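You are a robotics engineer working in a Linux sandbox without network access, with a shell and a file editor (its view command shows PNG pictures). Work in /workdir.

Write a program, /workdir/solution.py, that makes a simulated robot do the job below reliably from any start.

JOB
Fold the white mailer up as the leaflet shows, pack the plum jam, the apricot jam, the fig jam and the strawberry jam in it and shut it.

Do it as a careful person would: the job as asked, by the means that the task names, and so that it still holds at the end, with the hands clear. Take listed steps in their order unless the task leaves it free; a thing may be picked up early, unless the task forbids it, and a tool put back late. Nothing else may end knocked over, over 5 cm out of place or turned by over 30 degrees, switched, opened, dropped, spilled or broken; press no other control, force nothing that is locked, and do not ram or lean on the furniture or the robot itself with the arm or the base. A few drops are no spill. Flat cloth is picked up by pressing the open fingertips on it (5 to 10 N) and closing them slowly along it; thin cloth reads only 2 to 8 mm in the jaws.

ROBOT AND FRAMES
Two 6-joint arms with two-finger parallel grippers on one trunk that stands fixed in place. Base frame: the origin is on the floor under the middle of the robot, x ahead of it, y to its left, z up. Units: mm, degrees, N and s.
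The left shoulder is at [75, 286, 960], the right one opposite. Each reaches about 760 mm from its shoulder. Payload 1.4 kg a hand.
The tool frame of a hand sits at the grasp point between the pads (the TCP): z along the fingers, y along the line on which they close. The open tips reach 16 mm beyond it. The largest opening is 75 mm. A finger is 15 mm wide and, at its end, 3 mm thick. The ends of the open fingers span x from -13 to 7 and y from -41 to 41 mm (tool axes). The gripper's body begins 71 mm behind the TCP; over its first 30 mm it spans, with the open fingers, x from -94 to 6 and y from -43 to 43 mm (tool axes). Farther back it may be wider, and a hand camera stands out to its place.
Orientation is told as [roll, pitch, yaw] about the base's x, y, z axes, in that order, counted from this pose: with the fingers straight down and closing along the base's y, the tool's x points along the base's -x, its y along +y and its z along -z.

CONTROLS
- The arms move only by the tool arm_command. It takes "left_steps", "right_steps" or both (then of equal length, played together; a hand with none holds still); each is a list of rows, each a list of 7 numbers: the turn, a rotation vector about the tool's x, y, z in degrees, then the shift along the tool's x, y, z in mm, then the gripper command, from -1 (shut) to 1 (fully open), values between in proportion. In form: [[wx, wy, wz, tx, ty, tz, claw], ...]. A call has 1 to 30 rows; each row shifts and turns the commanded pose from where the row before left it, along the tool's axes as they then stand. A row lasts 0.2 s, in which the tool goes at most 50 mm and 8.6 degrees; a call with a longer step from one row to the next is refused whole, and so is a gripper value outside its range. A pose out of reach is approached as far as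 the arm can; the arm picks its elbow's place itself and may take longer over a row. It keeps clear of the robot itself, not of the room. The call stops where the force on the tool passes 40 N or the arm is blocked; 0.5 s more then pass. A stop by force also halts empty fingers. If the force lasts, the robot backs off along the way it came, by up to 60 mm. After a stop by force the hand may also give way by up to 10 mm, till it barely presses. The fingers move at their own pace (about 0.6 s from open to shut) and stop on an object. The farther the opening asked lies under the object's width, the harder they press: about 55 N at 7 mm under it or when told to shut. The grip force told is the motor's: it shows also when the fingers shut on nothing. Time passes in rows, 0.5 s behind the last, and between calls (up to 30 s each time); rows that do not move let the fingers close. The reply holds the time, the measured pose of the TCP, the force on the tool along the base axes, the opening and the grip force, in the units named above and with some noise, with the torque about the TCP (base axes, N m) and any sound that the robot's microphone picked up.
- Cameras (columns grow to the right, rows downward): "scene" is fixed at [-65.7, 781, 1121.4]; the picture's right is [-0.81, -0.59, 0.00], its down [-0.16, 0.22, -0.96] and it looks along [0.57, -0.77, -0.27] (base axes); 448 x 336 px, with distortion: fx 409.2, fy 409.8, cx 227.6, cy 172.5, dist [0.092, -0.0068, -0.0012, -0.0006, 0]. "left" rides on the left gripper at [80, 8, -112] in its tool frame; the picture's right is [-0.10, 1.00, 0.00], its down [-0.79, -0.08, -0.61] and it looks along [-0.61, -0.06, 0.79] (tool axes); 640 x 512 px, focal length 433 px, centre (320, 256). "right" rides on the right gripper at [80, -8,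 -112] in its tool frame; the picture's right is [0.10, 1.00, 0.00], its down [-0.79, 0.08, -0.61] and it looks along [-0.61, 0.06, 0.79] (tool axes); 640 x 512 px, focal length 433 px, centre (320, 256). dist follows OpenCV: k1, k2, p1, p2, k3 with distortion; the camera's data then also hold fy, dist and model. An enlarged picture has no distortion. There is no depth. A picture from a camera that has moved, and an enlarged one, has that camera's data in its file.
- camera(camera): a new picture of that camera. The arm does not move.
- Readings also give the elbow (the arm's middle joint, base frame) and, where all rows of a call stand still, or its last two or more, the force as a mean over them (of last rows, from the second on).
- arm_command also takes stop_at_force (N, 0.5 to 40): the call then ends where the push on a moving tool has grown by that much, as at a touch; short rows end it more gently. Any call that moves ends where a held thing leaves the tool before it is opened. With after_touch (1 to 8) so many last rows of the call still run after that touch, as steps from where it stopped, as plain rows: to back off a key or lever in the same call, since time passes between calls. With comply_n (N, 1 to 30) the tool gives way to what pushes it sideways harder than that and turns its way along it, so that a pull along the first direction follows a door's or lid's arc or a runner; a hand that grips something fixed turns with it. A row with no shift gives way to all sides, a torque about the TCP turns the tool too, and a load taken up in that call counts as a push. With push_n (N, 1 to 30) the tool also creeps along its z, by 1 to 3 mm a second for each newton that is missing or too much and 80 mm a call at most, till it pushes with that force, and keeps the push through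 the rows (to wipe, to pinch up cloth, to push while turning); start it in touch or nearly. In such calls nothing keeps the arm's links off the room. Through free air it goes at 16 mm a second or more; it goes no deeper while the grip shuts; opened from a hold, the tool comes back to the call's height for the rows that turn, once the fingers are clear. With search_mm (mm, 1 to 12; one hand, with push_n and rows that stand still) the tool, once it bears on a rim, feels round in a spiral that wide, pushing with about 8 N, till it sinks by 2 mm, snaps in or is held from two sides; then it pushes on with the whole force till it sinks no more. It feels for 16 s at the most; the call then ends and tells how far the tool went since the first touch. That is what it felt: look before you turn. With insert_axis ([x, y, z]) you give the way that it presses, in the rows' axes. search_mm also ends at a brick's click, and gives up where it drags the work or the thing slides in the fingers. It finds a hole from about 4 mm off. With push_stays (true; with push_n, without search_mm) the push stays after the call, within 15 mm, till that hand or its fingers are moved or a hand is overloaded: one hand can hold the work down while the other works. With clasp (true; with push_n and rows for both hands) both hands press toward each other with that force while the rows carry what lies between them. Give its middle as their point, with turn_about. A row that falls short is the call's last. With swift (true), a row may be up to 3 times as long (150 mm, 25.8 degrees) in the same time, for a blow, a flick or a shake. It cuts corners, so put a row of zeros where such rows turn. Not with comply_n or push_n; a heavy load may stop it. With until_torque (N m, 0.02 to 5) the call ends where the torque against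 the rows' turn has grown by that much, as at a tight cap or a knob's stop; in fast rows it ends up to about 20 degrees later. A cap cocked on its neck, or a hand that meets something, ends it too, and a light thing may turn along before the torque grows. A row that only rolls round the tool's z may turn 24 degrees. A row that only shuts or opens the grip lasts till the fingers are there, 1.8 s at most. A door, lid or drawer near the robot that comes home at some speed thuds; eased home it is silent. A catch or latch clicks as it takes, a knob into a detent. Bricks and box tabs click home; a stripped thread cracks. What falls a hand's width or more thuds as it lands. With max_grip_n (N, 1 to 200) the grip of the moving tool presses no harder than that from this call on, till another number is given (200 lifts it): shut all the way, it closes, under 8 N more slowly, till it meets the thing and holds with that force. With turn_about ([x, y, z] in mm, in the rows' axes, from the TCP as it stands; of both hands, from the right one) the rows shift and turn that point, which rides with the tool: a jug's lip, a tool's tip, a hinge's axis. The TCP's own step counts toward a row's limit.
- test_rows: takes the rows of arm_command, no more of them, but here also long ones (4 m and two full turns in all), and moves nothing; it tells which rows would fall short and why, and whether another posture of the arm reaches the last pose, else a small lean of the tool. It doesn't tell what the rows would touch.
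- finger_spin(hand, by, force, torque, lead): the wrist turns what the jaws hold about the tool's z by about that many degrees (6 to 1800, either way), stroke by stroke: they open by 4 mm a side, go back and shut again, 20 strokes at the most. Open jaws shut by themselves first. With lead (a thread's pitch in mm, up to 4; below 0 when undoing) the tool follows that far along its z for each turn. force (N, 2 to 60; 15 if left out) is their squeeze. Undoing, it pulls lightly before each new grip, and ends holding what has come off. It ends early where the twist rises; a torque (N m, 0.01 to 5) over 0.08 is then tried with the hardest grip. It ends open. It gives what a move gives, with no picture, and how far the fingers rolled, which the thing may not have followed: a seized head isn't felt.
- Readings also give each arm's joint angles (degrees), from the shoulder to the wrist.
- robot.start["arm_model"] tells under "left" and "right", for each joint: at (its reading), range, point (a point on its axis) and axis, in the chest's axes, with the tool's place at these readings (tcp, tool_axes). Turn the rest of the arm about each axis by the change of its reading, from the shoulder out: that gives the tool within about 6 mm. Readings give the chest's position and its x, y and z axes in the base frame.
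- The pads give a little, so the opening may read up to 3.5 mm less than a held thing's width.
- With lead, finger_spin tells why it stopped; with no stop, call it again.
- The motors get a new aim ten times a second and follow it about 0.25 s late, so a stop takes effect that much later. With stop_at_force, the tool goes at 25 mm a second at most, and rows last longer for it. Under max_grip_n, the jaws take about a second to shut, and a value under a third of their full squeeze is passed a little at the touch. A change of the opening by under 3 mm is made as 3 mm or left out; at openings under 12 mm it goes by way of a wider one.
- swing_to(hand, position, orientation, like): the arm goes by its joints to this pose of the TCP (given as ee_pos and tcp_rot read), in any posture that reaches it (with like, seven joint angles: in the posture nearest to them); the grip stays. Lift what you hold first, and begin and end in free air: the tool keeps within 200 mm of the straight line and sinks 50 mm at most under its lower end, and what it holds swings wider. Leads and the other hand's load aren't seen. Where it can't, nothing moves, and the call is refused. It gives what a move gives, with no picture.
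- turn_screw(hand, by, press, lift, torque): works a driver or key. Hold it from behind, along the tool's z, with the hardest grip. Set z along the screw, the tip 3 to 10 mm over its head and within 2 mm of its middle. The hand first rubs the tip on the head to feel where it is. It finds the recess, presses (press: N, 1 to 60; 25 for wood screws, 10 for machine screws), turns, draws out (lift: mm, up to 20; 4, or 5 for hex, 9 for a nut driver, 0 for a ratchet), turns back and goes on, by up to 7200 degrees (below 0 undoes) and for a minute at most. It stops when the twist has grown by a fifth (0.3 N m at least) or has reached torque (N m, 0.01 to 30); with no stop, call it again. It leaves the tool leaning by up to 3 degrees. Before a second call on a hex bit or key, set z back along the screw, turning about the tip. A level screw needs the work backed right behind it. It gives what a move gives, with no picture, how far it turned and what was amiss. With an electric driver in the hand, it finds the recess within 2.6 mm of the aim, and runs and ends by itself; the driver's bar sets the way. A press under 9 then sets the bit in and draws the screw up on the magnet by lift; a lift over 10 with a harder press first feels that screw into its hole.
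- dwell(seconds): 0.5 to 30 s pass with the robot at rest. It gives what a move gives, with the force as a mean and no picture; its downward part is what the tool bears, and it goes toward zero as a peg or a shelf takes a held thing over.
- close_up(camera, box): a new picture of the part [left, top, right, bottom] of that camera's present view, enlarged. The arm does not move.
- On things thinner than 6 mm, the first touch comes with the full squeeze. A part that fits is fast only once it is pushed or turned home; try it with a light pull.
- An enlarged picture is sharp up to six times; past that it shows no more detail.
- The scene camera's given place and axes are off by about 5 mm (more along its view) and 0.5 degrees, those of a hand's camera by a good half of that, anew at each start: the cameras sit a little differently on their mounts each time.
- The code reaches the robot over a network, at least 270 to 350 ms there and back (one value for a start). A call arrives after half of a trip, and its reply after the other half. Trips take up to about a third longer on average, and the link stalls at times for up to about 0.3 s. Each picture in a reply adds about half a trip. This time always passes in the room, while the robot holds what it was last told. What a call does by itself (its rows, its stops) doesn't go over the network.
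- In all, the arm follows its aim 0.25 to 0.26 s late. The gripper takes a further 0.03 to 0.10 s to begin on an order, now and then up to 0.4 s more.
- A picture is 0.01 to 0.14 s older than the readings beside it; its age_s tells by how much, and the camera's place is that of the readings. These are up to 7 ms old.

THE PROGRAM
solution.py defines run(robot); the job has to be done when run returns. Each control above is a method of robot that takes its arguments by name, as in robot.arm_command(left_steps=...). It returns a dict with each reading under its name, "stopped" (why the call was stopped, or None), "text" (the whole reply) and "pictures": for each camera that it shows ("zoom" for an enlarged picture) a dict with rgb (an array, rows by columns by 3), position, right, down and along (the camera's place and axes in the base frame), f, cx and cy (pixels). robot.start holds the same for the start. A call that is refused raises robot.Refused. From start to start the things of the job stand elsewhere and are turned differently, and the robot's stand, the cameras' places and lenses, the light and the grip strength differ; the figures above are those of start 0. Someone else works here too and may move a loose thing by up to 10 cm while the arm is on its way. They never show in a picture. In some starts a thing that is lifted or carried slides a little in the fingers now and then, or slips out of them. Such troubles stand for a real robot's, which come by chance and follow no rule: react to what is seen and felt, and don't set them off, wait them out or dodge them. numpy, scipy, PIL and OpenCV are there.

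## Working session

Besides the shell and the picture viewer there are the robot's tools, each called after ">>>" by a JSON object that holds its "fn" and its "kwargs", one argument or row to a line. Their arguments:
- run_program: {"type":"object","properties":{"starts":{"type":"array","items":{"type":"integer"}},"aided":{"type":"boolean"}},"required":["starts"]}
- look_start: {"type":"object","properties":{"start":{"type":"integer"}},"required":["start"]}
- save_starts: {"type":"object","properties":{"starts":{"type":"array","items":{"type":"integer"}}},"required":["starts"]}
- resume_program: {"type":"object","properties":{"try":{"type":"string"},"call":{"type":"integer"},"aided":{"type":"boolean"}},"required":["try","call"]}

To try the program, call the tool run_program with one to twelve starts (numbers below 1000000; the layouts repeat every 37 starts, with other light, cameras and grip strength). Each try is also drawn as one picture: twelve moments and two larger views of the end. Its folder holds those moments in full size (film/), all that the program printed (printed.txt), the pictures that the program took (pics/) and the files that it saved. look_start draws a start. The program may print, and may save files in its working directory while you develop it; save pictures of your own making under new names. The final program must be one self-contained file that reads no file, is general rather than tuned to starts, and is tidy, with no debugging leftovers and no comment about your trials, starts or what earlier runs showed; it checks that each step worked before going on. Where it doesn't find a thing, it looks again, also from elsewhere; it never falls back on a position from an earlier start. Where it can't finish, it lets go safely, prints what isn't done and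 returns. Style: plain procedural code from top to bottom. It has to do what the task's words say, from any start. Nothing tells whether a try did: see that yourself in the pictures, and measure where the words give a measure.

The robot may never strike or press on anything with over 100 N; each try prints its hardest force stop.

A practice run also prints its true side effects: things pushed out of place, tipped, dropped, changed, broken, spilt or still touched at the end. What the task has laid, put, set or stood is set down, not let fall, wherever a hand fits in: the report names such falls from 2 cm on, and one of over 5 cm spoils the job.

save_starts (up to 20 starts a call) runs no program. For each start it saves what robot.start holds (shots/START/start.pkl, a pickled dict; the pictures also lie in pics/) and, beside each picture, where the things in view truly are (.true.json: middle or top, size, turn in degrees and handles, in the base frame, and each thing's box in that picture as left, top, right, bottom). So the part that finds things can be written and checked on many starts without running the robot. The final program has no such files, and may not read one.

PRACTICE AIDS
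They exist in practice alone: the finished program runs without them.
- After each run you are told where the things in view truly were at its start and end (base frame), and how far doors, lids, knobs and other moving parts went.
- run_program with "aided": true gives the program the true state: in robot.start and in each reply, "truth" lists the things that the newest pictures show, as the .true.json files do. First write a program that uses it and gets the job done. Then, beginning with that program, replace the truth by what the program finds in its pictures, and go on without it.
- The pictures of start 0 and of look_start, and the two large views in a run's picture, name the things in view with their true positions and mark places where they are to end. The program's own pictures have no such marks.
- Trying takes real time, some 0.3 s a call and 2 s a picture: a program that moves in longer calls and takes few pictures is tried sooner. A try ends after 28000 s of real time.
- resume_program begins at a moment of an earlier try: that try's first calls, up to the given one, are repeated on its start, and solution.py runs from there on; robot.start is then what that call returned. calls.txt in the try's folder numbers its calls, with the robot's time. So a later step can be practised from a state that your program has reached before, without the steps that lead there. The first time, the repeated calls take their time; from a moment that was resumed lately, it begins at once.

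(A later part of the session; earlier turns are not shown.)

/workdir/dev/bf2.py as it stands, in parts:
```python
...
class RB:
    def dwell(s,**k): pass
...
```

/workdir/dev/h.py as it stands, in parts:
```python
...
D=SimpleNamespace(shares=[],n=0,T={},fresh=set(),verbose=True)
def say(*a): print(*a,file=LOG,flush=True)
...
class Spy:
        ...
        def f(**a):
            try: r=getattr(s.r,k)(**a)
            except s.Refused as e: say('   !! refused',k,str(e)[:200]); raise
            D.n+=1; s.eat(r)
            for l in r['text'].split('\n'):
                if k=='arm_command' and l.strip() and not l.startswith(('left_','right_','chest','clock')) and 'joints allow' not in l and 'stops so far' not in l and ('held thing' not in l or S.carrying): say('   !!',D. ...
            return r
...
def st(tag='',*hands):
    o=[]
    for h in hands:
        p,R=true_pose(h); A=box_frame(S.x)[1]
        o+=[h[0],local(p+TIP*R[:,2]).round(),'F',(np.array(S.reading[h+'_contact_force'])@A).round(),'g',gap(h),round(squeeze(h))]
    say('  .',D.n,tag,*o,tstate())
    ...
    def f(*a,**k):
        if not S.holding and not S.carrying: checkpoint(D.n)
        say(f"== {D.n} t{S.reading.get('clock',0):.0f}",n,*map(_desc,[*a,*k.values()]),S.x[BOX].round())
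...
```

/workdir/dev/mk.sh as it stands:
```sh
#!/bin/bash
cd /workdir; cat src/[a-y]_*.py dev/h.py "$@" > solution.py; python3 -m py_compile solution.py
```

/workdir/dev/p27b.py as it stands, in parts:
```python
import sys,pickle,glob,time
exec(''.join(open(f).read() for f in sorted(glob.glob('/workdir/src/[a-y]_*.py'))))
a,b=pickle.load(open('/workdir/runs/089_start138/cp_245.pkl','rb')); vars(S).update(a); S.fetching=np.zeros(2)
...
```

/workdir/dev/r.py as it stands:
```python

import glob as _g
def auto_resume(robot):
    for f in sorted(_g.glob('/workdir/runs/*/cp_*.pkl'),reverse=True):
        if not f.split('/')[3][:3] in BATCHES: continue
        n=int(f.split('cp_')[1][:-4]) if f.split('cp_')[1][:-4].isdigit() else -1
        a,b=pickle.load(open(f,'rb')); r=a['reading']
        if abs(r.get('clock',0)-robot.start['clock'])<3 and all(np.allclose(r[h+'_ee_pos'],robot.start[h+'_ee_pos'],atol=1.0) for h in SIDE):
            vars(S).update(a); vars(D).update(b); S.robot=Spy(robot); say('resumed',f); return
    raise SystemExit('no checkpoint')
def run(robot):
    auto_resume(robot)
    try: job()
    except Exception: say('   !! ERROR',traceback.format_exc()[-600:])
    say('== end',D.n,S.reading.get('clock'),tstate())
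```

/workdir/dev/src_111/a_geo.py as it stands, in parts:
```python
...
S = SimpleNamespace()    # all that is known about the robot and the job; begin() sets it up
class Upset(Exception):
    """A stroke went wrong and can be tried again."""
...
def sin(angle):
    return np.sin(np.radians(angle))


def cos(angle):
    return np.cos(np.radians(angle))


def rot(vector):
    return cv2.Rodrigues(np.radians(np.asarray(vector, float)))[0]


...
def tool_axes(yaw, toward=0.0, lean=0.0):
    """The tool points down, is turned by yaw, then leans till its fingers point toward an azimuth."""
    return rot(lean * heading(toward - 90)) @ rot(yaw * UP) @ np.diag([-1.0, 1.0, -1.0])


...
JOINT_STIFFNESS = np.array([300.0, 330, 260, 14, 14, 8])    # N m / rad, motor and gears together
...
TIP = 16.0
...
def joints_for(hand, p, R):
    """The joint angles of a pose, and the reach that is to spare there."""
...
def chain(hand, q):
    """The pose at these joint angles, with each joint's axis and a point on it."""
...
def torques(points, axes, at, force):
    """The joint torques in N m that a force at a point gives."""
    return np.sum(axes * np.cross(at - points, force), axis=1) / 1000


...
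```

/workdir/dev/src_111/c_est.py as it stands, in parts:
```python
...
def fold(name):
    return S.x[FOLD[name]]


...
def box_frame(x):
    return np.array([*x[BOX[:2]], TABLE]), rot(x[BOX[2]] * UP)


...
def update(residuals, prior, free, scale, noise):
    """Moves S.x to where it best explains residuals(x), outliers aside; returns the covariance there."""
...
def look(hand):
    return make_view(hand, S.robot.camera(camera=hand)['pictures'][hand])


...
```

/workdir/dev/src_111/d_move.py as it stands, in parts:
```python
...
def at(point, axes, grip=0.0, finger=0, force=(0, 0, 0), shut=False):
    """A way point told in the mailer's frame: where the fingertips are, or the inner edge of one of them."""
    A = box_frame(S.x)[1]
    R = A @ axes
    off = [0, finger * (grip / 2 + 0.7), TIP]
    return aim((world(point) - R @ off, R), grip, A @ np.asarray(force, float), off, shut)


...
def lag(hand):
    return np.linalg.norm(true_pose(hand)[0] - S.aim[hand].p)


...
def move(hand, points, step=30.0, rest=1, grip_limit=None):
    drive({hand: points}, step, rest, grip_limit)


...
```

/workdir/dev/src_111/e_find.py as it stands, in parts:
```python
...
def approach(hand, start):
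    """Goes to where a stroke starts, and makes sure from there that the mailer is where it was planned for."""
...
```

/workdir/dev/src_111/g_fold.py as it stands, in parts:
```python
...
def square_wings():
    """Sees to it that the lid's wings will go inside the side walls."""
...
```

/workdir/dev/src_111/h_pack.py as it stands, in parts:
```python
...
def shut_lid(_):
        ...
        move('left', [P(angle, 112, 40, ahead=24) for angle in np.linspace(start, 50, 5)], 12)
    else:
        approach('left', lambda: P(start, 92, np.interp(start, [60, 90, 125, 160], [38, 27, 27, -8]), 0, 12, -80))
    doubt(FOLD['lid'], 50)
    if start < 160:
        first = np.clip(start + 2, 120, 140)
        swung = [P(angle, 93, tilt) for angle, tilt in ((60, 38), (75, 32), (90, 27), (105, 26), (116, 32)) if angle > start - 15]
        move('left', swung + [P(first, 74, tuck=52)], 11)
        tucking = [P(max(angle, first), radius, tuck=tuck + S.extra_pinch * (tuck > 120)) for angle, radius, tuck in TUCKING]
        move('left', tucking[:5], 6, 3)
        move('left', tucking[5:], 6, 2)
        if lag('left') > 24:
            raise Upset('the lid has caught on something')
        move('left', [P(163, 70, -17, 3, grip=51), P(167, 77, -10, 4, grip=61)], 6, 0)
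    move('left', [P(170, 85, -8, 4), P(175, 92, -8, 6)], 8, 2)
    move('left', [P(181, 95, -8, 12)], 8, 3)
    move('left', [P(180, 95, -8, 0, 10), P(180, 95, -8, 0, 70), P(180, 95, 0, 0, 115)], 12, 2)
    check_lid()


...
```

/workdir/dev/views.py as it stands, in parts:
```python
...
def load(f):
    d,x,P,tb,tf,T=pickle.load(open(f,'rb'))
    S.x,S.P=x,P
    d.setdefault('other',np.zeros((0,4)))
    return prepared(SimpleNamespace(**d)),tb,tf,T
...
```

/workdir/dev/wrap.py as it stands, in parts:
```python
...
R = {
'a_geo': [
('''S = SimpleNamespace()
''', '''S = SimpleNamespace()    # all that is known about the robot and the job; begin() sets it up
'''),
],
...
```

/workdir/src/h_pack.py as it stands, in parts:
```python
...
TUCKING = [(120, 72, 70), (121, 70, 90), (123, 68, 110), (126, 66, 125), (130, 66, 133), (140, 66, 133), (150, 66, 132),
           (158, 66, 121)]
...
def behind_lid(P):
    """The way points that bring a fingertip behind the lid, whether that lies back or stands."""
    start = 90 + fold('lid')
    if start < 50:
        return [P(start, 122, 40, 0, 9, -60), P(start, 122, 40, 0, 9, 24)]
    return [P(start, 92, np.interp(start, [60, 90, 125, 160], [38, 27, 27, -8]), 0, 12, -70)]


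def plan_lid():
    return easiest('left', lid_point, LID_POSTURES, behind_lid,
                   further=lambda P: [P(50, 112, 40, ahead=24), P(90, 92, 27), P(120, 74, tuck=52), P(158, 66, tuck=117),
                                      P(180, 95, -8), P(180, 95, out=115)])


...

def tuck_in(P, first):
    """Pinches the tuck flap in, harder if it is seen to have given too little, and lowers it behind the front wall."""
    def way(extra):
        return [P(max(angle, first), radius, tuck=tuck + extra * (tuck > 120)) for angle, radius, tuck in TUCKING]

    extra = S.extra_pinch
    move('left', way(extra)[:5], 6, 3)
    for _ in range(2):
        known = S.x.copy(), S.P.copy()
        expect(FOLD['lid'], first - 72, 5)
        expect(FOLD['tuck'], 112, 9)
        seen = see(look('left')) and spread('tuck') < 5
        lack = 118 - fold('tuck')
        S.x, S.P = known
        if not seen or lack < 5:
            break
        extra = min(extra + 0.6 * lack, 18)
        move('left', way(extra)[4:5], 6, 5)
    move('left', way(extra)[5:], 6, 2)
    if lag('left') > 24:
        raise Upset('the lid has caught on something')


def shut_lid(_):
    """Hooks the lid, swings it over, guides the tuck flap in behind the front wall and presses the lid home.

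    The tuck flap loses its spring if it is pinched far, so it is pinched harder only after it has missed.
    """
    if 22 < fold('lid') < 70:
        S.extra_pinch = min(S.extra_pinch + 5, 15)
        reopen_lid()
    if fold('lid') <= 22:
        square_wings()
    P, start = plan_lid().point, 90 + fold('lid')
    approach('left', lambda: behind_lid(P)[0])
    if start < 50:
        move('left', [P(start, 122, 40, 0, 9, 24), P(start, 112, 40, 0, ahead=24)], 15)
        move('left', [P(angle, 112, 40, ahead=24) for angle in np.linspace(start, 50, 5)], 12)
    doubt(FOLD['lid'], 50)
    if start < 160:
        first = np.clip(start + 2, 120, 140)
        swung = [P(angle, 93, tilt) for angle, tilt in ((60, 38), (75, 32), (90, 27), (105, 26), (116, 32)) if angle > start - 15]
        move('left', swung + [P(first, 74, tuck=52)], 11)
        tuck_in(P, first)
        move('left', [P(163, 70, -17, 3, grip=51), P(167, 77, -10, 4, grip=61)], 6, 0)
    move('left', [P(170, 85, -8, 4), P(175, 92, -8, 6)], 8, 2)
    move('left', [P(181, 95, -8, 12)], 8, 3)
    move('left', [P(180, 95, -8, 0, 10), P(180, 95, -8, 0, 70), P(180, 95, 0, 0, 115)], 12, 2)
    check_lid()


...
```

>>> {"fn": "resume_program", "kwargs": {
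  "try": "111_start271",
  "call": 466,
  "aided": true
}}

```text
start 271: the program ran to its end; ended at 1304 s after 24 calls; force stops 0; side effects: none; picture: runs/112_start271/film.png
truly, at the start (base frame, mm): white mailer middle [330.0, 122.0, 771.0], turned -102.0 degrees; plum jam middle [461.0, -255.0, 799.0], turned -137.0 degrees; white mailer inside top [334.0, 121.0, 773.0], turned -102.0 degrees; apricot jam middle [392.0, -297.0, 799.0], turned -161.0 degrees; fig jam middle [434.0, -365.0, 799.0], turned -137.0 degrees; strawberry jam middle [502.0, -324.0, 799.0], turned -161.0 degrees; white mailer right outer wall middle [304.0, 5.0, 771.0], turned to -0.0 degrees (shut 90.0, open 0.0); white mailer right front ear middle [221.0, 33.0, 771.0], turned to -0.0 degrees (shut 90.0, open 0.0); white mailer right wall top middle [297.0, -29.0, 771.0], turned to 0.0 degrees (shut 90.0, open 0.0); white mailer right inner wall middle [290.0, -63.0, 771.0], turned to 0.0 degrees (shut 90.0, open 0.0); white mailer front wall middle [244.0, 141.0, 771.0], turned to 0.0 degrees (shut 90.0, open 0.0); white mailer right back ear middle [392.0, -5.0, 771.0], turned to 0.0 degrees (shut 90.0, open 0.0); white mailer back wall middle [417.0, 103.0, 771.0], turned to -0.0 degrees (shut 90.0, open 0.0); white mailer right lid wing middle [482.0, -14.0, 771.0], turned to 0.0 degrees (shut 90.0, open 0.0); white mailer left front ear middle [268.0, 249.0, 771.0], turned to -0.0 degrees (shut 90.0, open 0.0); white mailer left outer wall middle [356.0, 239.0, 771.0], turned to -0.0 degrees (shut 90.0, open 0.0)
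truly, at the end (base frame, mm): white mailer left wall top middle [346.0, 174.0, 835.0], turned to 89.0 degrees (shut 90.0, open 0.0); white mailer left lid wing middle [352.0, 169.0, 809.0], turned to 89.1 degrees (shut 90.0, open 0.0); white mailer lid middle [408.0, 116.0, 832.0], turned to 91.5 degrees (shut 90.0, open 0.0); white mailer left outer wall middle [343.0, 176.0, 803.0], turned to 89.6 degrees (shut 90.0, open 0.0); white mailer back wall middle [447.0, 157.0, 803.0], turned to 90.9 degrees (shut 90.0, open 0.0); white mailer tuck flap middle [371.0, 76.0, 802.0], turned to 88.1 degrees (shut 90.0, open 0.0); white mailer front wall middle [369.0, 73.0, 803.0], turned to 89.3 degrees (shut 90.0, open 0.0); white mailer right wall top middle [470.0, 57.0, 834.0], turned to 90.7 degrees (shut 90.0, open 0.0); white mailer right inner wall middle [468.0, 60.0, 803.0], turned to 88.6 degrees (shut 90.0, open 0.0); white mailer right outer wall middle [473.0, 55.0, 803.0], turned to 89.6 degrees (shut 90.0, open 0.0); jam tray middle [447.0, -310.0, 776.0], turned -149.0 degrees; mailer leaflet middle [747.0, 8.0, 903.0], turned -107.0 degrees
truly, parts that move: white mailer right outer wall turns from 90 (shut) to 0 (open) degrees: -0 at the start, -0.1 to 90.5 on the way, 89.6 at the end; white mailer right front ear turns from 90 (shut) to 0 (open) degrees: -0 at the start, -52.7 to 166.9 on the way, 89.5 at the end; white mailer right wall top turns from 90 (shut) to 0 (open) degrees: 0 at the start, -0.1 to 92.4 on the way, 90.7 at the end; white mailer right inner wall turns from 90 (shut) to 0 (open) degrees: 0 at the start, 0 to 130.3 on the way, 88.6 at the end; white mailer front wall turns from 90 (shut) to 0 (open) degrees: 0 at the start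, 0 to 155.8 on the way, 89.3 at the end; white mailer right back ear turns from 90 (shut) to 0 (open) degrees: 0 at the start, -77.3 to 172 on the way, 89.5 at the end; white mailer back wall turns from 90 (shut) to 0 (open) degrees: -0 at the start, -0.1 to 161 on the way, 90.9 at the end; white mailer right lid wing turns from 90 (shut) to 0 (open) degrees: 0 at the start, 0 to 166.2 on the way, 90.6 at the end
```

>>> {"fn": "resume_program", "kwargs": {
  "try": "109_start255",
  "call": 459,
  "aided": true
}}

```text
start 255: the program ran to its end; ended at 1270 s after 9 calls; force stops 0; side effects: jam box lid is still touched; picture: runs/113_start255/film.png
truly, at the start (base frame, mm): white mailer middle [457.0, 271.0, 771.0], turned -81.0 degrees; plum jam middle [424.0, -187.0, 799.0], turned -50.0 degrees; white mailer inside top [461.0, 271.0, 773.0], turned -81.0 degrees; apricot jam middle [462.0, -258.0, 799.0], turned -74.0 degrees; fig jam middle [532.0, -220.0, 799.0], turned -50.0 degrees; strawberry jam middle [494.0, -149.0, 799.0], turned -74.0 degrees; white mailer right front ear middle [388.0, 148.0, 771.0], turned to -0.0 degrees (shut 90.0, open 0.0); white mailer front wall middle [370.0, 257.0, 771.0], turned to 0.0 degrees (shut 90.0, open 0.0); white mailer right outer wall middle [476.0, 152.0, 771.0], turned to -0.0 degrees (shut 90.0, open 0.0); white mailer right wall top middle [481.0, 118.0, 771.0], turned to 0.0 degrees (shut 90.0, open 0.0); white mailer right inner wall middle [486.0, 84.0, 771.0], turned to 0.0 degrees (shut 90.0, open 0.0); white mailer left front ear middle [354.0, 366.0, 771.0], turned to -0.0 degrees (shut 90.0, open 0.0); white mailer right back ear middle [561.0, 175.0, 771.0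], turned to -0.0 degrees (shut 90.0, open 0.0); white mailer left outer wall middle [439.0, 389.0, 771.0], turned to -0.0 degrees (shut 90.0, open 0.0); white mailer back wall middle [546.0, 284.0, 771.0], turned to -0.0 degrees (shut 90.0, open 0.0); white mailer left wall top middle [434.0, 424.0, 771.0], turned to 0.0 degrees (shut 90.0, open 0.0)
truly, at the end (base frame, mm): apricot jam middle [354.0, 112.0, 796.0], turned -6.0 degrees; white mailer tuck flap middle [377.0, 86.0, 928.0], turned to 66.7 degrees (shut 90.0, open 0.0); white mailer lid middle [410.0, 131.0, 883.0], turned to 29.8 degrees (shut 90.0, open 0.0); white mailer left lid wing middle [336.0, 161.0, 872.0], turned to 89.0 degrees (shut 90.0, open 0.0); white mailer left wall top middle [325.0, 159.0, 835.0], turned to 89.2 degrees (shut 90.0, open 0.0); white mailer right lid wing middle [459.0, 69.0, 872.0], turned to 92.8 degrees (shut 90.0, open 0.0); white mailer left outer wall middle [322.0, 161.0, 803.0], turned to 89.6 degrees (shut 90.0, open 0.0); white mailer front wall middle [358.0, 62.0, 803.0], turned to 89.7 degrees (shut 90.0, open 0.0); white mailer back wall middle [427.0, 154.0, 803.0], turned to 90.4 degrees (shut 90.0, open 0.0); white mailer right wall top middle [461.0, 57.0, 834.0], turned to 91.5 degrees (shut 90.0, open 0.0); white mailer right inner wall middle [458.0, 59.0, 803.0], turned to 87.8 degrees (shut 90.0, open 0.0); jam tray middle [478.0, -203.0, 776.0], turned -62.0 degrees
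truly, parts that move: white mailer right front ear turns from 90 (shut) to 0 (open) degrees: -0 at the start, -59.7 to 166.3 on the way, 89.5 at the end; white mailer front wall turns from 90 (shut) to 0 (open) degrees: 0 at the start, 0 to 158 on the way, 89.7 at the end; white mailer right outer wall turns from 90 (shut) to 0 (open) degrees: -0 at the start, -0.1 to 90.4 on the way, 89.6 at the end; white mailer right wall top turns from 90 (shut) to 0 (open) degrees: 0 at the start, -0.1 to 92.5 on the way, 91.5 at the end; white mailer right inner wall turns from 90 (shut) to 0 (open) degrees: 0 at the start, 0 to 129 on the way, 87.8 at the end; white mailer left front ear turns from 90 (shut) to 0 (open) degrees: -0 at the start, -59.7 to 166.9 on the way, 89.5 at the end; white mailer right back ear turns from 90 (shut) to 0 (open) degrees: -0 at the start, -76.6 to 170.5 on the way, 89.5 at the end; white mailer left outer wall turns from 90 (shut) to 0 (open) degrees: -0 at the start, -0.3 to 90 on the way, 89.6 at the end
```

```bash
cd /workdir; cut -c1-200 runs/112_start271/log.txt; cut -c1-200 runs/113_start255/log.txt; ls runs/112_start271/ runs/112_start271/pics | tr '\n' ' '
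```

```text
resumed /workdir/runs/111_start271/cp_466.pkl
== 466 t1229 shut [402. 114.  49.]
== 466 t1229 shut_lid 0 [402. 114.  49.]
  . 469  l [ 11.  88. 149.] F [ 0. -1. -0.] g 74.8 0 wL=88 lid=-74 tuck=64 B[399. 111.  48.]
  fit 470 l [0.77]  moved [-3.  1. -0.] off [5. 4. 0.] tuck=67~3/64 wL=89~1/88 wR=91~2/91?
  . 472  l [187.  19. 156.] F [-2.  1. -1.] g 74.8 0 wR=91 wL=88 lid=-74 tuck=64 B[399. 111.  48.]
  fit 473 l [0.65]  moved [-1.  1.  0.] off [7. 4. 1.]
  . 474  l [121.  19.  95.] F [ 2. -1.  0.] g 74.8 0 wR=91 wL=88 lid=-74 tuck=69 B[399. 110.  47.]
  . 475  l [ 86.  19. 153.] F [ 3. -1.  0.] g 74.8 0 wR=91 wL=88 lid=-39 tuck=65 B[399. 110.  47.]
  . 476  l [ -7.  20. 146.] F [0. 0. 1.] g 74.8 0 wR=91 wL=88 lid=29 tuck=65 B[399. 110.  47.]
  . 477  l [ -9.  17. 116.] F [-3. -0.  3.] g 35.0 2 wR=91 wL=88 lid=52 tuck=108 B[408. 116.  47.]
  fit 478 l [0.38, 0.36, 0.38] FAILED moved [0. 0. 0.] off [-2. -1.  2.] lid=48~5/52 tuck=112~9/108
  . 479  l [-26.  18.  78.] F [-1.  2.  3.] g 44.0 0 wL=89 lid=76 tuck=100 B[408. 116.  47.]
  . 480  l [-48.  24.  72.] F [ 1. -2.  0.] g 61.4 0 wR=91 wL=89 lid=82 tuck=97 B[408. 116.  47.]
  . 481  l [-74.  30.  59.] F [1. 0. 3.] g 75.0 0 wL=89 lid=91 tuck=88 B[408. 116.  47.]
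  . 482  l [-72.  32.  52.] F [-4.  9. 23.] g 75.0 0 wL=89 lid=92 tuck=88 B[408. 116.  47.]
  . 483  l [-77.  18. 179.] F [ 0. -0. -1.] g 75.0 0 wL=89 lid=92 tuck=88 B[408. 116.  47.]
  fit 485 l [0.57, 0.56, 0.56]  moved [-9.  4. -0.] off [4. 0. 1.] lid=84~1/92WRONG tuck=65~2/88WRONG
  . 486  l [-80.  61. 183.] F [ 1.  0. -1.] g 75.0 0 wL=89 lid=92 tuck=88 B[408. 116.  47.]
  fit 487 l [0.73]  moved [-1.  1.  1.] off [6. 0. 1.] lid=88~40/92 tuck=65~2/88WRONG
  . 489  l [ 30.  88. 183.] F [-0.  0. -1.] g 75.0 0 wL=89 lid=92 tuck=88 B[408. 116.  47.]
  fit 490 l [0.9]  moved [-1. -0.  1.] off [ 5.  1. -0.] lid=88~40/92 tuck=65~2/88WRONG
  lid seen at 93.0 wL=89 lid=92 tuck=88 B[408. 116.  47.]
== end 490 1303.3 wL=89 lid=92 tuck=88 B[408. 116.  47.]
resumed /workdir/runs/109_start255/cp_459.pkl
== 459 t1241 shut [394. 101.  53.]
== 459 t1241 shut_lid 0 [394. 101.  53.]
  . 462  l [ 19.  91. 151.] F [ 1. -2. -0.] g 75.0 0 wL=89 lid=-76 tuck=65 B[393. 108.  53.]
  fit 463 l [0.69]  moved [-1.  0. -0.] off [ 2. -7. -0.] tuck=68~2/65 wL=90~1/89 wR=94~2/93?
  . 464  l [189.  20. 150.] F [ 1. -1.  0.] g 75.0 0 wL=89 wR=93 lid=-76 tuck=65 B[393. 108.  53.]
  fit 465 l [0.88]  moved [ 1.  5. -0.] off [  3. -10.  -1.]
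  . 466  l [122.  21.  92.] F [ 3.  0. -0.] g 75.0 0 wL=89 wR=93 lid=-76 tuck=72 B[393. 108.  53.]
  . 467  l [ 84.  21. 154.] F [ 1. -1. -0.] g 75.0 0 wL=89 wR=93 lid=-38 tuck=67 B[393. 108.  53.]
  . 468  l [ -8.  20. 146.] F [0. 1. 0.] g 75.0 0 wL=89 wR=93 lid=30 tuck=67 B[393. 108.  53.]
   !! ERROR File "solution.py", line 2247, in shut
    until(lambda: fold('lid') > 88.5, shut_lid, 'the lid does not stay shut', 7)
    ~~~~~^^^^^^^^^^^^^^^^^^^^^^^^^^^^^^^^^^^^^^^^^^^^^^^^^^^^^^^^^^^^^^^^^^^^^^^
  File "solution.py", line 1259, in until
    stroke(attempt)
    ~~~~~~^^^^^^^^^
  File "solution.py", line 2349, in g
    r=f(*a,**k)
  File "solution.py", line 2238, in shut_lid
    tuck_in(P, first)
    ~~~~~~~^^^^^^^^^^
  File "solution.py", line 2200, in tuck_in
    extra = S.extra_pinch
            ^^^^^^^^^^^^^
AttributeError: 'types.SimpleNamespace' object has no attribute 'extra_pinch'

== end 468 1270.2 wL=89 wR=93 lid=30 tuck=67 B[393. 108.  53.]
runs/112_start271/: calls.txt cp_466.pkl film film.png log.txt pics printed.txt solution.py v470.pkl v473.pkl v478.pkl v485.pkl v487.pkl v490.pkl  runs/112_start271/pics: 522_right.json 522_right.png 526_left.json 526_left.png 530_left.json 530_left.png 535_left.json 535_left.png 542_left.json 542_left.png 544_left.json 544_left.png 547_left.json 547_left.png 
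```

View /workdir/runs/112_start271/pics/535_left.png

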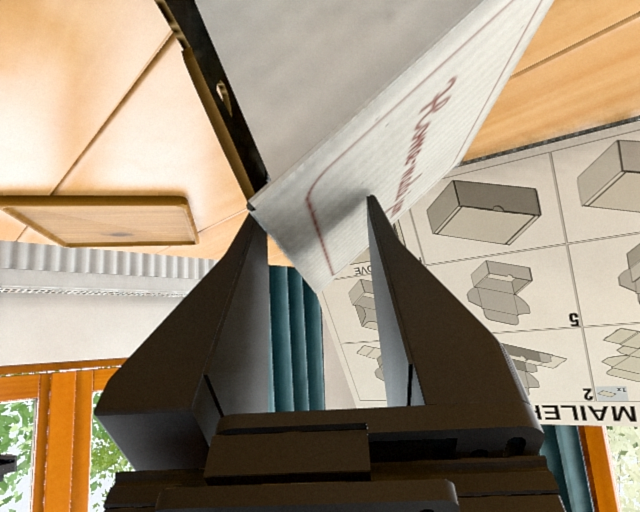

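```bash
cd /workdir; python3 - <<'E'
s=open('src/h_pack.py').read()
old=s[s.index("def tuck_in(P, first):"):s.index("def shut_lid(_):")]
s=s.replace(old,'')
s=s.replace('''        tuck_in(P, first)
''','''        tucking = [P(max(angle, first), radius, tuck=tuck + S.extra_pinch * (tuck > 120)) for angle, radius, tuck in TUCKING]
        move('left', tucking[:5], 6, 3)
        move('left', tucking[5:], 6, 2)
        if lag('left') > 24:
            raise Upset('the lid has caught on something')
''')
open('src/h_pack.py','w').write(s)
E
cat > dev/j.py <<'E'
BATCHES=['109','111']
PATH=[(108,74,52),(108, 72, 70), (108, 71, 80),(109, 70, 90), (110,69,100),(111, 68, 110), (113, 66, 122), (120, 66, 126), (130,66,126),(140, 66, 126), (150, 66, 126),(158, 66, 119)]
def job():
    D.zlog=200
    square_wings()
    P, start = plan_lid().point, 90 + fold('lid')
    approach('left', lambda: behind_lid(P)[0])
    move('left', [P(start, 122, 40, 0, 9, 24), P(start, 112, 40, 0, ahead=24)], 15)
    move('left', [P(angle, 112, 40, ahead=24) for angle in np.linspace(start, 50, 5)], 12)
    move('left',[P(angle, 93, tilt) for angle, tilt in ((60, 38), (75, 32), (90, 30), (102, 38))],11)
    for a,r,t in PATH:
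        say('to',a,r,t); move('left',[P(a,r,tuck=t)],6,2)
    move('left', [P(163, 70, -17, 3, grip=51), P(167, 77, -10, 4, grip=61)], 6, 0)
    move('left', [P(170, 85, -8, 4), P(175, 92, -8, 6)], 8, 2)
    move('left', [P(181, 95, -8, 12)], 8, 3)
    move('left', [P(180, 95, -8, 0, 10), P(180, 95, -8, 0, 70), P(180, 95, 0, 0, 115)], 12, 2)
    S.robot.dwell(seconds=5); look('left'); st('end')
E
dev/mk.sh dev/r.py dev/j.py
```

```text
(no output)
```

>>> {"fn": "resume_program", "kwargs": {
  "try": "111_start271",
  "call": 466,
  "aided": true
}}

```text
start 271: the program ran to its end; ended at 1300 s after 29 calls; force stops 0; side effects: none; picture: runs/114_start271/film.png
truly, at the start (base frame, mm): white mailer middle [330.0, 122.0, 771.0], turned -102.0 degrees; plum jam middle [461.0, -255.0, 799.0], turned -137.0 degrees; white mailer inside top [334.0, 121.0, 773.0], turned -102.0 degrees; apricot jam middle [392.0, -297.0, 799.0], turned -161.0 degrees; fig jam middle [434.0, -365.0, 799.0], turned -137.0 degrees; strawberry jam middle [502.0, -324.0, 799.0], turned -161.0 degrees; white mailer right outer wall middle [304.0, 5.0, 771.0], turned to -0.0 degrees (shut 90.0, open 0.0); white mailer right front ear middle [221.0, 33.0, 771.0], turned to -0.0 degrees (shut 90.0, open 0.0); white mailer right wall top middle [297.0, -29.0, 771.0], turned to 0.0 degrees (shut 90.0, open 0.0); white mailer right inner wall middle [290.0, -63.0, 771.0], turned to 0.0 degrees (shut 90.0, open 0.0); white mailer front wall middle [244.0, 141.0, 771.0], turned to 0.0 degrees (shut 90.0, open 0.0); white mailer right back ear middle [392.0, -5.0, 771.0], turned to 0.0 degrees (shut 90.0, open 0.0); white mailer back wall middle [417.0, 103.0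, 771.0], turned to -0.0 degrees (shut 90.0, open 0.0); white mailer right lid wing middle [482.0, -14.0, 771.0], turned to 0.0 degrees (shut 90.0, open 0.0); white mailer left front ear middle [268.0, 249.0, 771.0], turned to -0.0 degrees (shut 90.0, open 0.0); white mailer left outer wall middle [356.0, 239.0, 771.0], turned to -0.0 degrees (shut 90.0, open 0.0)
truly, at the end (base frame, mm): plum jam middle [466.0, 117.0, 796.0], turned -95.0 degrees; apricot jam middle [429.0, 83.0, 796.0], turned -112.0 degrees; white mailer tuck flap middle [391.0, 87.0, 924.0], turned to 51.4 degrees (shut 90.0, open 0.0); white mailer left lid wing middle [363.0, 171.0, 865.0], turned to 88.5 degrees (shut 90.0, open 0.0); white mailer lid middle [433.0, 133.0, 879.0], turned to 36.2 degrees (shut 90.0, open 0.0); white mailer left wall top middle [355.0, 174.0, 835.0], turned to 88.9 degrees (shut 90.0, open 0.0); white mailer front wall middle [379.0, 74.0, 803.0], turned to 90.9 degrees (shut 90.0, open 0.0); white mailer left outer wall middle [352.0, 176.0, 803.0], turned to 89.6 degrees (shut 90.0, open 0.0); white mailer right inner wall middle [478.0, 62.0, 803.0], turned to 88.8 degrees (shut 90.0, open 0.0); white mailer back wall middle [456.0, 158.0, 803.0], turned to 91.2 degrees (shut 90.0, open 0.0); white mailer right outer wall middle [483.0, 57.0, 803.0], turned to 89.6 degrees (shut 90.0, open 0.0); jam tray middle [447.0, -310.0, 776.0], turned -149.0 degrees; mailer leaflet middle [747.0, 8.0, 903.0], turned -107.0 degrees
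truly, parts that move: white mailer right outer wall turns from 90 (shut) to 0 (open) degrees: -0 at the start, -0 to 89.6 on the way, 89.6 at the end; white mailer right front ear turns from 90 (shut) to 0 (open) degrees: -0 at the start, -0 to -0 on the way, -0 at the end; white mailer right wall top turns from 90 (shut) to 0 (open) degrees: 0 at the start, 0 to 91.1 on the way, 90.5 at the end; white mailer right inner wall turns from 90 (shut) to 0 (open) degrees: 0 at the start, 0 to 88.8 on the way, 88.8 at the end; white mailer front wall turns from 90 (shut) to 0 (open) degrees: 0 at the start, 0 to 91.2 on the way, 90.9 at the end; white mailer right back ear turns from 90 (shut) to 0 (open) degrees: 0 at the start, 0 to 89.5 on the way, 89.5 at the end; white mailer back wall turns from 90 (shut) to 0 (open) degrees: -0 at the start, -0 to 91.2 on the way, 91.2 at the end; white mailer right lid wing turns from 90 (shut) to 0 (open) degrees: 0 at the start, 0 to 90.7 on the way, 90.6 at the end
```

```bash
cd /workdir; cut -c1-200 runs/114_start271/log.txt | tail -36
```

```text
  fit 470 l [0.75]  moved [-3.  0.  0.] off [5. 4. 0.] tuck=67~3/64 wL=89~1/88 wR=91~2/91
  . 472  l [186.  19. 155.] F [-1.  0.  1.] g 74.8 0 wR=91 wL=88 lid=-74 tuck=64 B[399. 111.  48.]
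  fit 473 l [0.7]  moved [-1.  1.  0.] off [6. 4. 1.]
  . 474  l [121.  19.  94.] F [ 2.  0. -1.] g 74.8 0 wR=91 wL=88 lid=-74 tuck=69 B[399. 110.  47.]
  . 475  l [ 85.  18. 153.] F [ 3. -1. -1.] g 74.8 0 wR=91 wL=88 lid=-39 tuck=65 B[399. 110.  47.]
  . 476  l [ 13.  19. 174.] F [ 2. -1.  0.] g 74.8 0 wR=91 wL=88 lid=12 tuck=65 B[399. 110.  47.]
to 108 74 52
  . 477  l [ 11.  19. 158.] F [ 1. -0.  1.] g 74.8 0 wR=91 wL=88 lid=16 tuck=65 B[399. 110.  47.]
to 108 72 70
  . 478  l [  6.  19. 152.] F [ 1. -1.  0.] g 68.9 0 wR=91 wL=88 lid=20 tuck=66 B[399. 110.  47.]
to 108 71 80
  . 479  l [  5.  19. 149.] F [ 2. -1.  1.] g 64.4 0 wR=91 wL=88 lid=22 tuck=72 B[399. 110.  47.]
to 109 70 90
  . 480  l [  4.  19. 144.] F [ 1. -1.  2.] g 60.2 1 wR=91 wL=88 lid=24 tuck=81 B[399. 110.  47.]
to 110 69 100
  . 481  l [  4.  19. 141.] F [-0. -1.  1.] g 54.6 0 wR=91 wL=88 lid=27 tuck=89 B[399. 110.  47.]
to 111 68 110
  . 482  l [  3.  19. 138.] F [-2. -0.  2.] g 48.5 2 wR=91 wL=88 lid=29 tuck=95 B[399. 110.  47.]
to 113 66 122
  . 483  l [  3.  18. 135.] F [-1.  0.  5.] g 40.8 2 wR=91 wL=88 lid=31 tuck=106 B[399. 110.  47.]
to 120 66 126
  . 485  l [ -3.  18. 128.] F [-2.  1.  2.] g 38.1 2 wR=91 wL=88 lid=38 tuck=112 B[400. 110.  47.]
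to 130 66 126
  . 486  l [ -9.  16. 117.] F [-1. -1.  1.] g 38.1 1 wR=91 wL=88 lid=48 tuck=109 B[406. 114.  47.]
to 140 66 126
  . 487  l [-14.  16. 106.] F [-2.  1.  2.] g 38.1 1 wR=91 wL=88 lid=58 tuck=103 B[409. 117.  47.]
to 150 66 126
  . 488  l [-16.  10. 100.] F [-2.  5. 10.] g 38.4 3 wR=91 wL=88 lid=61 tuck=103 B[415. 117.  48.]
to 158 66 119
  . 489  l [-15.   4.  95.] F [-6.  6. 13.] g 42.3 6 wR=91 wL=88 lid=60 tuck=106 B[419. 116.  48.]
  . 490  l [-42.  21.  75.] F [ 2. -1. -0.] g 60.9 1 wR=91 wL=89 lid=79 tuck=65 B[418. 117.  47.]
  . 491  l [-62.  24.  63.] F [ 0.  4. 11.] g 75.0 0 wR=91 wL=89 lid=86 tuck=48 B[418. 116.  48.]
  . 492  l [-61.  26.  56.] F [-3.  8. 24.] g 75.0 0 wR=91 wL=89 lid=87 tuck=31 B[418. 116.  48.]
  . 493  l [-72.  19. 181.] F [-0.  1. -2.] g 75.0 0 wR=91 wL=88 lid=36 tuck=51 B[418. 116.  48.]
  . 495 end wR=91 wL=88 lid=36 tuck=51 B[418. 116.  48.]
== end 495 1293.5 wR=91 wL=88 lid=36 tuck=51 B[418. 116.  48.]
```

```bash
cd /workdir; grep -n "JOINT_STIFFNESS\b.*=\|FRICTION_LAG.*=\|MOTOR_GIVE.*=" src/a_geo.py; cat > /tmp/t1.py <<'E'
import sys,os,pickle
os.chdir('/tmp')
src=''.join(open(f'/workdir/src/{f}').read() for f in sorted(os.listdir('/workdir/src')) if f.endswith('.py'))
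exec(src)
np.set_printoptions(precision=2,suppress=True,linewidth=200)
import glob
for run in sorted(glob.glob('/workdir/runs/109_start*')+glob.glob('/workdir/runs/111_start*')):
    L=open(run+'/log.txt').read().split('\n')
    i=[k for k,l in enumerate(L) if 'shut_lid 0' in l][0]; n=L[i].split()[1]
    a,b=pickle.load(open(f'{run}/cp_{n}.pkl','rb')); vars(S).update(a)
    pl=plan_lid(); P=pl.point
    k=P(130,66,tuck=133); q=joints_for('left',k.p,k.R)[0]; pts,ax=chain('left',q)[2:]
    A=box_frame(S.x)[1]; tip=k.p+TIP*k.R[:,2]
    J=np.array([torques(pts,ax,tip,A[:,j]) for j in range(3)])
    C=J@np.diag(1/JOINT_STIFFNESS)@J.T*1000
    row=[l for l in L[i:] if ' g 3' in l][0]
    print(run[-3:],pl.option,round(pl.score),'plan',((tip-box_frame(S.x)[0])@A).round(),C[0,0].round(2),C[0,2].round(2),C[2,2].round(2),row[9:62],row[row.index('lid='):][:16])
E
python3 /tmp/t1.py
```

```text
73:JOINT_STIFFNESS = np.array([300.0, 330, 260, 14, 14, 8])    # N m / rad, motor and gears together
74:MOTOR_GIVE = np.array([0.12, 0.12, 0.15, 3.7, 4.3, 6.3])     # degrees / N m
75:FRICTION_LAG = np.array([0.08, 0.18, 0.25, 0.6, 0.4, 0.25])
241 (-1, -40, 20) 10 plan [ -2.  20. 115.] 3.11 0.33 2.08 l [-10.  19. 117.] F [-1. -1.  2.] g 34.7 1 lid=49 wL lid=49 wL=88 wR=
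246 (-1, -40, 20) 9 plan [ -2.  20. 115.] 3.14 0.41 2.07 l [ -9.  19. 116.] F [-2. -1.  2.] g 35.1 2 wR=92 wL= lid=50 tuck=114 
247 (-1, -40, 20) 10 plan [ -2.  20. 115.] 3.12 0.36 2.09 l [-10.  18. 117.] F [-2.  1.  2.] g 34.6 2 wR=93 lid lid=49 wL=89 tuc
248 (-1, -40, 20) 10 plan [ -2.  20. 115.] 3.11 0.28 2.1 l [ -9.  16. 117.] F [-3. -1.  3.] g 33.7 2 wL=88 lid lid=50 tuck=117 
249 (-1, -40, 20) 10 plan [ -2.  20. 115.] 3.14 0.2 2.14 l [-12.  17. 118.] F [-1.  0.  3.] g 36.7 2 wR=91 lid lid=48 wL=89 tuc
250 (-1, -40, 0) 10 plan [ -2.  -0. 115.] 3.28 0.41 2.21 l [-10.  19. 116.] F [-2. -1.  3.] g 35.4 1 wR=92 lid lid=45 wL=89 tuc
251 (-1, -40, 20) 10 plan [ -2.  20. 115.] 3.16 0.44 2.07 l [ -8.  -1. 117.] F [-2. -2.  2.] g 34.2 2 wR=90 lid lid=43 wL=88 tuc
252 (-1, -40, 20) 10 plan [ -2.  20. 115.] 3.25 0.38 2.2 l [ -9.  18. 117.] F [-1. -1.  3.] g 34.1 2 wL=88 lid lid=45 wR=91 tuc
253 (-1, -40, 0) 11 plan [ -2.   0. 115.] 3.25 0.26 2.24 l [-12.   0. 115.] F [-2.  2.  4.] g 34.5 1 wR=92 lid lid=48 wL=88 tuc
254 (-1, -40, 20) 10 plan [ -2.  20. 115.] 3.27 0.38 2.21 l [-12.  18. 117.] F [-2. -1.  2.] g 33.8 2 wL=89 lid lid=48 wR=94 tuc
255 (-1, -40, 20) 7 plan [ -2.  20. 115.] 3.1 0.3 2.09 l [-10.  18. 116.] F [-2. -1.  2.] g 34.8 1 wL=89 wR= lid=52 tuck=107 
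256 (-1, -40, 20) 10 plan [ -2.  20. 115.] 3.12 0.19 2.13 l [-11.  18. 118.] F [-2.  0.  3.] g 34.6 1 wL=89 lid lid=50 tuck=108 
257 (-1, -40, 20) 9 plan [ -2.  20. 115.] 3.12 0.34 2.09 l [-10.  19. 116.] F [-2.  0.  2.] g 34.1 2 wL=89 lid lid=50 wR=90 tuc
259 (-1, -40, 20) 8 plan [ -2.  20. 115.] 3.14 0.4 2.08 l [-12.  20. 116.] F [-1.  0.  4.] g 34.0 2 wR=92 lid lid=49 wL=90 tuc
267 (-1, -40, 20) 10 plan [ -2.  20. 115.] 3.21 0.3 2.19 l [-11.  18. 117.] F [-2.  3.  2.] g 36.7 1 wR=90 lid lid=50 wL=89 tuc
269 (-1, -40, 0) 10 plan [ -2.  -0. 115.] 3.16 0.35 2.13 l [-12.  18. 117.] F [-1. -1.  3.] g 34.8 2 wR=94 lid lid=48 wL=89 tuc
270 (-1, -40, 0) 11 plan [ -2.   0. 115.] 3.11 0.14 2.12 l [-10.  -2. 117.] F [-3.  3.  2.] g 34.9 2 lid=50 wR lid=50 wR=91 wL=
271 (-1, -40, 20) 4 plan [ -2.  20. 115.] 3.22 0.54 2.06 l [ -8.  16. 117.] F [-1. -0.  2.] g 35.0 1 wR=91 wL= lid=52 tuck=100 
272 (-1, -40, 20) 10 plan [ -2.  20. 115.] 3.25 0.39 2.18 l [-13.  19. 114.] F [-2. -1.  2.] g 35.2 2 wR=92 lid lid=49 tuck=127 
273 (-1, -40, 20) 10 plan [ -2.  20. 115.] 3.11 0.31 2.09 l [ -8.  18. 118.] F [-1. -1.  2.] g 33.8 2 wR=89 lid lid=48 wL=89 tuc
274 (-1, -40, 20) 8 plan [ -2.  20. 115.] 3.13 0.4 2.08 l [-10.  18. 118.] F [-2. -1.  3.] g 35.3 2 wR=91 lid lid=51 wL=89 tuc
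275 (-1, -40, 20) 10 plan [ -2.  20. 115.] 3.24 0.34 2.21 l [ -8.  16. 116.] F [-1. -1.  2.] g 33.6 2 wL=88 lid lid=52 wR=92 tuc
276 (-1, -40, 20) 10 plan [ -2.  20. 115.] 3.26 0.36 2.21 l [ -8.  17. 119.] F [-2. -1.  3.] g 35.7 2 wR=93 lid lid=43 wL=88 tuc
277 (-1, -40, 0) 11 plan [ -2.   0. 115.] 3.17 0.35 2.13 l [-10.  -2. 116.] F [-1. -1.  2.] g 34.5 2 wL=88 lid lid=49 wR=92 tuc
```

```bash
cd /workdir; cat > dev/j.py <<'E'
BATCHES=['109','111']
PATH=[(108,76,52,47,0),(108, 73, 70,47,1),(108, 71, 90,47,2),(109, 68, 110,47,2.5), (111, 66, 122,46,2.5),(114,66,128,46,2), (122, 66, 128,46,1.5), (130,66,128,45,1),(140, 66, 128,45,1), (150, 66, 127,44,1),(157, 66, 120,42,1)]
def pinch_point(option, angle, radius, tuck, reach, push):
    flip, slant, v = option
    def along(direction):
        return np.array([cos(direction), 0, sin(direction)])
    hinge = np.array([57.5, v, 64.5])
    tip = hinge + radius * along(angle) + 1.4 * along(angle - 90)
    span = hinge + 110.5 * along(angle) + reach * along(angle + tuck) + 1.4 * along(angle + tuck - 90) - tip
    tilt, grip = np.degrees(np.arctan2(span[2], -span[0])), min(np.linalg.norm(span), 75)
    k=at(tip, rot([0, tilt, 0]) @ rot([slant, 0, 0]) @ tool_axes(90 * flip), grip, -flip, -push * along(angle + 20))
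    say('to',angle,radius,tuck,reach,push,'plan',(tip+span/2).round(),round(grip))
    return k
def job():
    D.zlog=200; S.extra_pinch=0
    square_wings()
    pl=plan_lid(); P, start = pl.point, 90 + fold('lid')
    approach('left', lambda: behind_lid(P)[0])
    move('left', [P(start, 122, 40, 0, 9, 24), P(start, 112, 40, 0, ahead=24)], 15)
    move('left', [P(angle, 112, 40, ahead=24) for angle in np.linspace(start, 50, 5)], 12)
    move('left',[P(angle, 93, tilt) for angle, tilt in ((60, 38), (75, 32), (90, 30), (102, 38))],11)
    for key in PATH:
        move('left',[pinch_point(pl.option,*key)],6,2)
    move('left', [P(163, 70, -17, 3, grip=51), P(167, 77, -10, 4, grip=61)], 6, 0)
    move('left', [P(170, 85, -8, 4), P(175, 92, -8, 6)], 8, 2)
    move('left', [P(181, 95, -8, 12)], 8, 3)
    move('left', [P(180, 95, -8, 0, 10), P(180, 95, -8, 0, 70), P(180, 95, 0, 0, 115)], 12, 2)
    S.robot.dwell(seconds=5); look('left'); st('end')
E
dev/mk.sh dev/r.py dev/j.py
cat > dev/pin.py <<'E'
import sys,re
for r in sys.argv[1:]:
    L=open(r+'/log.txt').read().split('\n'); print(r)
    for i,l in enumerate(L):
        if l.startswith('to'): print(l[3:].ljust(48),re.sub(r'w[LR]=\d+ ','',L[i+1][10:]))
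    for l in L[-7:]: print(re.sub(r'w[LR]=\d+ ','',l[:160]))
E
```

```text
(no output)
```

>>> {"fn": "resume_program", "kwargs": {
  "try": "111_start271",
  "call": 466,
  "aided": true
}}

```text
start 271: the program ran to its end; ended at 1298 s after 27 calls; force stops 0; side effects: none; picture: runs/115_start271/film.png
truly, at the start (base frame, mm): white mailer middle [330.0, 122.0, 771.0], turned -102.0 degrees; plum jam middle [461.0, -255.0, 799.0], turned -137.0 degrees; white mailer inside top [334.0, 121.0, 773.0], turned -102.0 degrees; apricot jam middle [392.0, -297.0, 799.0], turned -161.0 degrees; fig jam middle [434.0, -365.0, 799.0], turned -137.0 degrees; strawberry jam middle [502.0, -324.0, 799.0], turned -161.0 degrees; white mailer right outer wall middle [304.0, 5.0, 771.0], turned to -0.0 degrees (shut 90.0, open 0.0); white mailer right front ear middle [221.0, 33.0, 771.0], turned to -0.0 degrees (shut 90.0, open 0.0); white mailer right wall top middle [297.0, -29.0, 771.0], turned to 0.0 degrees (shut 90.0, open 0.0); white mailer right inner wall middle [290.0, -63.0, 771.0], turned to 0.0 degrees (shut 90.0, open 0.0); white mailer front wall middle [244.0, 141.0, 771.0], turned to 0.0 degrees (shut 90.0, open 0.0); white mailer right back ear middle [392.0, -5.0, 771.0], turned to 0.0 degrees (shut 90.0, open 0.0); white mailer back wall middle [417.0, 103.0, 771.0], turned to -0.0 degrees (shut 90.0, open 0.0); white mailer right lid wing middle [482.0, -14.0, 771.0], turned to 0.0 degrees (shut 90.0, open 0.0); white mailer left front ear middle [268.0, 249.0, 771.0], turned to -0.0 degrees (shut 90.0, open 0.0); white mailer left outer wall middle [356.0, 239.0, 771.0], turned to -0.0 degrees (shut 90.0, open 0.0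)
truly, at the end (base frame, mm): plum jam middle [470.0, 116.0, 796.0], turned -100.0 degrees; apricot jam middle [431.0, 85.0, 796.0], turned -117.0 degrees; white mailer tuck flap middle [391.0, 92.0, 925.0], turned to 46.3 degrees (shut 90.0, open 0.0); white mailer left lid wing middle [370.0, 179.0, 864.0], turned to 88.5 degrees (shut 90.0, open 0.0); white mailer lid middle [437.0, 135.0, 878.0], turned to 37.1 degrees (shut 90.0, open 0.0); white mailer front wall middle [380.0, 81.0, 803.0], turned to 90.9 degrees (shut 90.0, open 0.0); white mailer left wall top middle [363.0, 183.0, 835.0], turned to 88.8 degrees (shut 90.0, open 0.0); white mailer left outer wall middle [360.0, 185.0, 803.0], turned to 89.6 degrees (shut 90.0, open 0.0); white mailer right wall top middle [479.0, 58.0, 834.0], turned to 90.4 degrees (shut 90.0, open 0.0); white mailer right inner wall middle [477.0, 61.0, 803.0], turned to 88.9 degrees (shut 90.0, open 0.0); white mailer right outer wall middle [482.0, 56.0, 803.0], turned to 89.6 degrees (shut 90.0, open 0.0); white mailer back wall middle [463.0, 159.0, 803.0], turned to 91.2 degrees (shut 90.0, open 0.0); jam tray middle [447.0, -310.0, 776.0], turned -149.0 degrees; mailer leaflet middle [747.0, 8.0, 903.0], turned -107.0 degrees
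truly, parts that move: white mailer right outer wall turns from 90 (shut) to 0 (open) degrees: -0 at the start, -0 to 89.6 on the way, 89.6 at the end; white mailer right front ear turns from 90 (shut) to 0 (open) degrees: -0 at the start, -0 to -0 on the way, -0 at the end; white mailer right wall top turns from 90 (shut) to 0 (open) degrees: 0 at the start, 0 to 91.1 on the way, 90.4 at the end; white mailer right inner wall turns from 90 (shut) to 0 (open) degrees: 0 at the start, 0 to 88.9 on the way, 88.9 at the end; white mailer front wall turns from 90 (shut) to 0 (open) degrees: 0 at the start, 0 to 91.2 on the way, 90.9 at the end; white mailer right back ear turns from 90 (shut) to 0 (open) degrees: 0 at the start, 0 to 89.5 on the way, 89.5 at the end; white mailer back wall turns from 90 (shut) to 0 (open) degrees: -0 at the start, -0 to 91.2 on the way, 91.2 at the end; white mailer right lid wing turns from 90 (shut) to 0 (open) degrees: 0 at the start, 0 to 90.7 on the way, 90.6 at the end
```

>>> {"fn": "resume_program", "kwargs": {
  "try": "109_start255",
  "call": 459,
  "aided": true
}}

```text
start 255: the program ran to its end; ended at 1309 s after 26 calls; force stops 0; side effects: none; picture: runs/116_start255/film.png
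truly, at the start (base frame, mm): white mailer middle [457.0, 271.0, 771.0], turned -81.0 degrees; plum jam middle [424.0, -187.0, 799.0], turned -50.0 degrees; white mailer inside top [461.0, 271.0, 773.0], turned -81.0 degrees; apricot jam middle [462.0, -258.0, 799.0], turned -74.0 degrees; fig jam middle [532.0, -220.0, 799.0], turned -50.0 degrees; strawberry jam middle [494.0, -149.0, 799.0], turned -74.0 degrees; white mailer right front ear middle [388.0, 148.0, 771.0], turned to -0.0 degrees (shut 90.0, open 0.0); white mailer front wall middle [370.0, 257.0, 771.0], turned to 0.0 degrees (shut 90.0, open 0.0); white mailer right outer wall middle [476.0, 152.0, 771.0], turned to -0.0 degrees (shut 90.0, open 0.0); white mailer right wall top middle [481.0, 118.0, 771.0], turned to 0.0 degrees (shut 90.0, open 0.0); white mailer right inner wall middle [486.0, 84.0, 771.0], turned to 0.0 degrees (shut 90.0, open 0.0); white mailer left front ear middle [354.0, 366.0, 771.0], turned to -0.0 degrees (shut 90.0, open 0.0); white mailer right back ear middle [561.0, 175.0, 771.0], turned to -0.0 degrees (shut 90.0, open 0.0); white mailer left outer wall middle [439.0, 389.0, 771.0], turned to -0.0 degrees (shut 90.0, open 0.0); white mailer back wall middle [546.0, 284.0, 771.0], turned to -0.0 degrees (shut 90.0, open 0.0); white mailer left wall top middle [434.0, 424.0, 771.0], turned to 0.0 degrees (shut 90.0, open 0.0)
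truly, at the end (base frame, mm): white mailer lid middle [395.0, 109.0, 832.0], turned to 91.5 degrees (shut 90.0, open 0.0); white mailer left wall top middle [327.0, 160.0, 835.0], turned to 88.9 degrees (shut 90.0, open 0.0); white mailer front wall middle [360.0, 63.0, 803.0], turned to 89.3 degrees (shut 90.0, open 0.0); white mailer tuck flap middle [362.0, 65.0, 802.0], turned to 88.1 degrees (shut 90.0, open 0.0); white mailer right wall top middle [463.0, 58.0, 834.0], turned to 91.1 degrees (shut 90.0, open 0.0); white mailer left outer wall middle [324.0, 162.0, 803.0], turned to 89.6 degrees (shut 90.0, open 0.0); white mailer right front ear middle [444.0, 32.0, 802.0], turned to 89.5 degrees (shut 90.0, open 0.0); white mailer right inner wall middle [460.0, 60.0, 803.0], turned to 88.2 degrees (shut 90.0, open 0.0); white mailer back wall middle [429.0, 154.0, 803.0], turned to 90.9 degrees (shut 90.0, open 0.0); white mailer right outer wall middle [466.0, 56.0, 803.0], turned to 89.6 degrees (shut 90.0, open 0.0); jam tray middle [478.0, -203.0, 776.0], turned -62.0 degrees
truly, parts that move: white mailer right front ear turns from 90 (shut) to 0 (open) degrees: -0 at the start, -0 to 89.5 on the way, 89.5 at the end; white mailer front wall turns from 90 (shut) to 0 (open) degrees: 0 at the start, 0 to 89.7 on the way, 89.3 at the end; white mailer right outer wall turns from 90 (shut) to 0 (open) degrees: -0 at the start, -0 to 89.6 on the way, 89.6 at the end; white mailer right wall top turns from 90 (shut) to 0 (open) degrees: 0 at the start, 0 to 91.5 on the way, 91.1 at the end; white mailer right inner wall turns from 90 (shut) to 0 (open) degrees: 0 at the start, 0 to 88.2 on the way, 88.2 at the end; white mailer left front ear turns from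 90 (shut) to 0 (open) degrees: -0 at the start, -0 to -0 on the way, -0 at the end; white mailer right back ear turns from 90 (shut) to 0 (open) degrees: -0 at the start, -0 to 89.5 on the way, 89.5 at the end; white mailer left outer wall turns from 90 (shut) to 0 (open) degrees: -0 at the start, -0 to 89.6 on the way, 89.6 at the end
```

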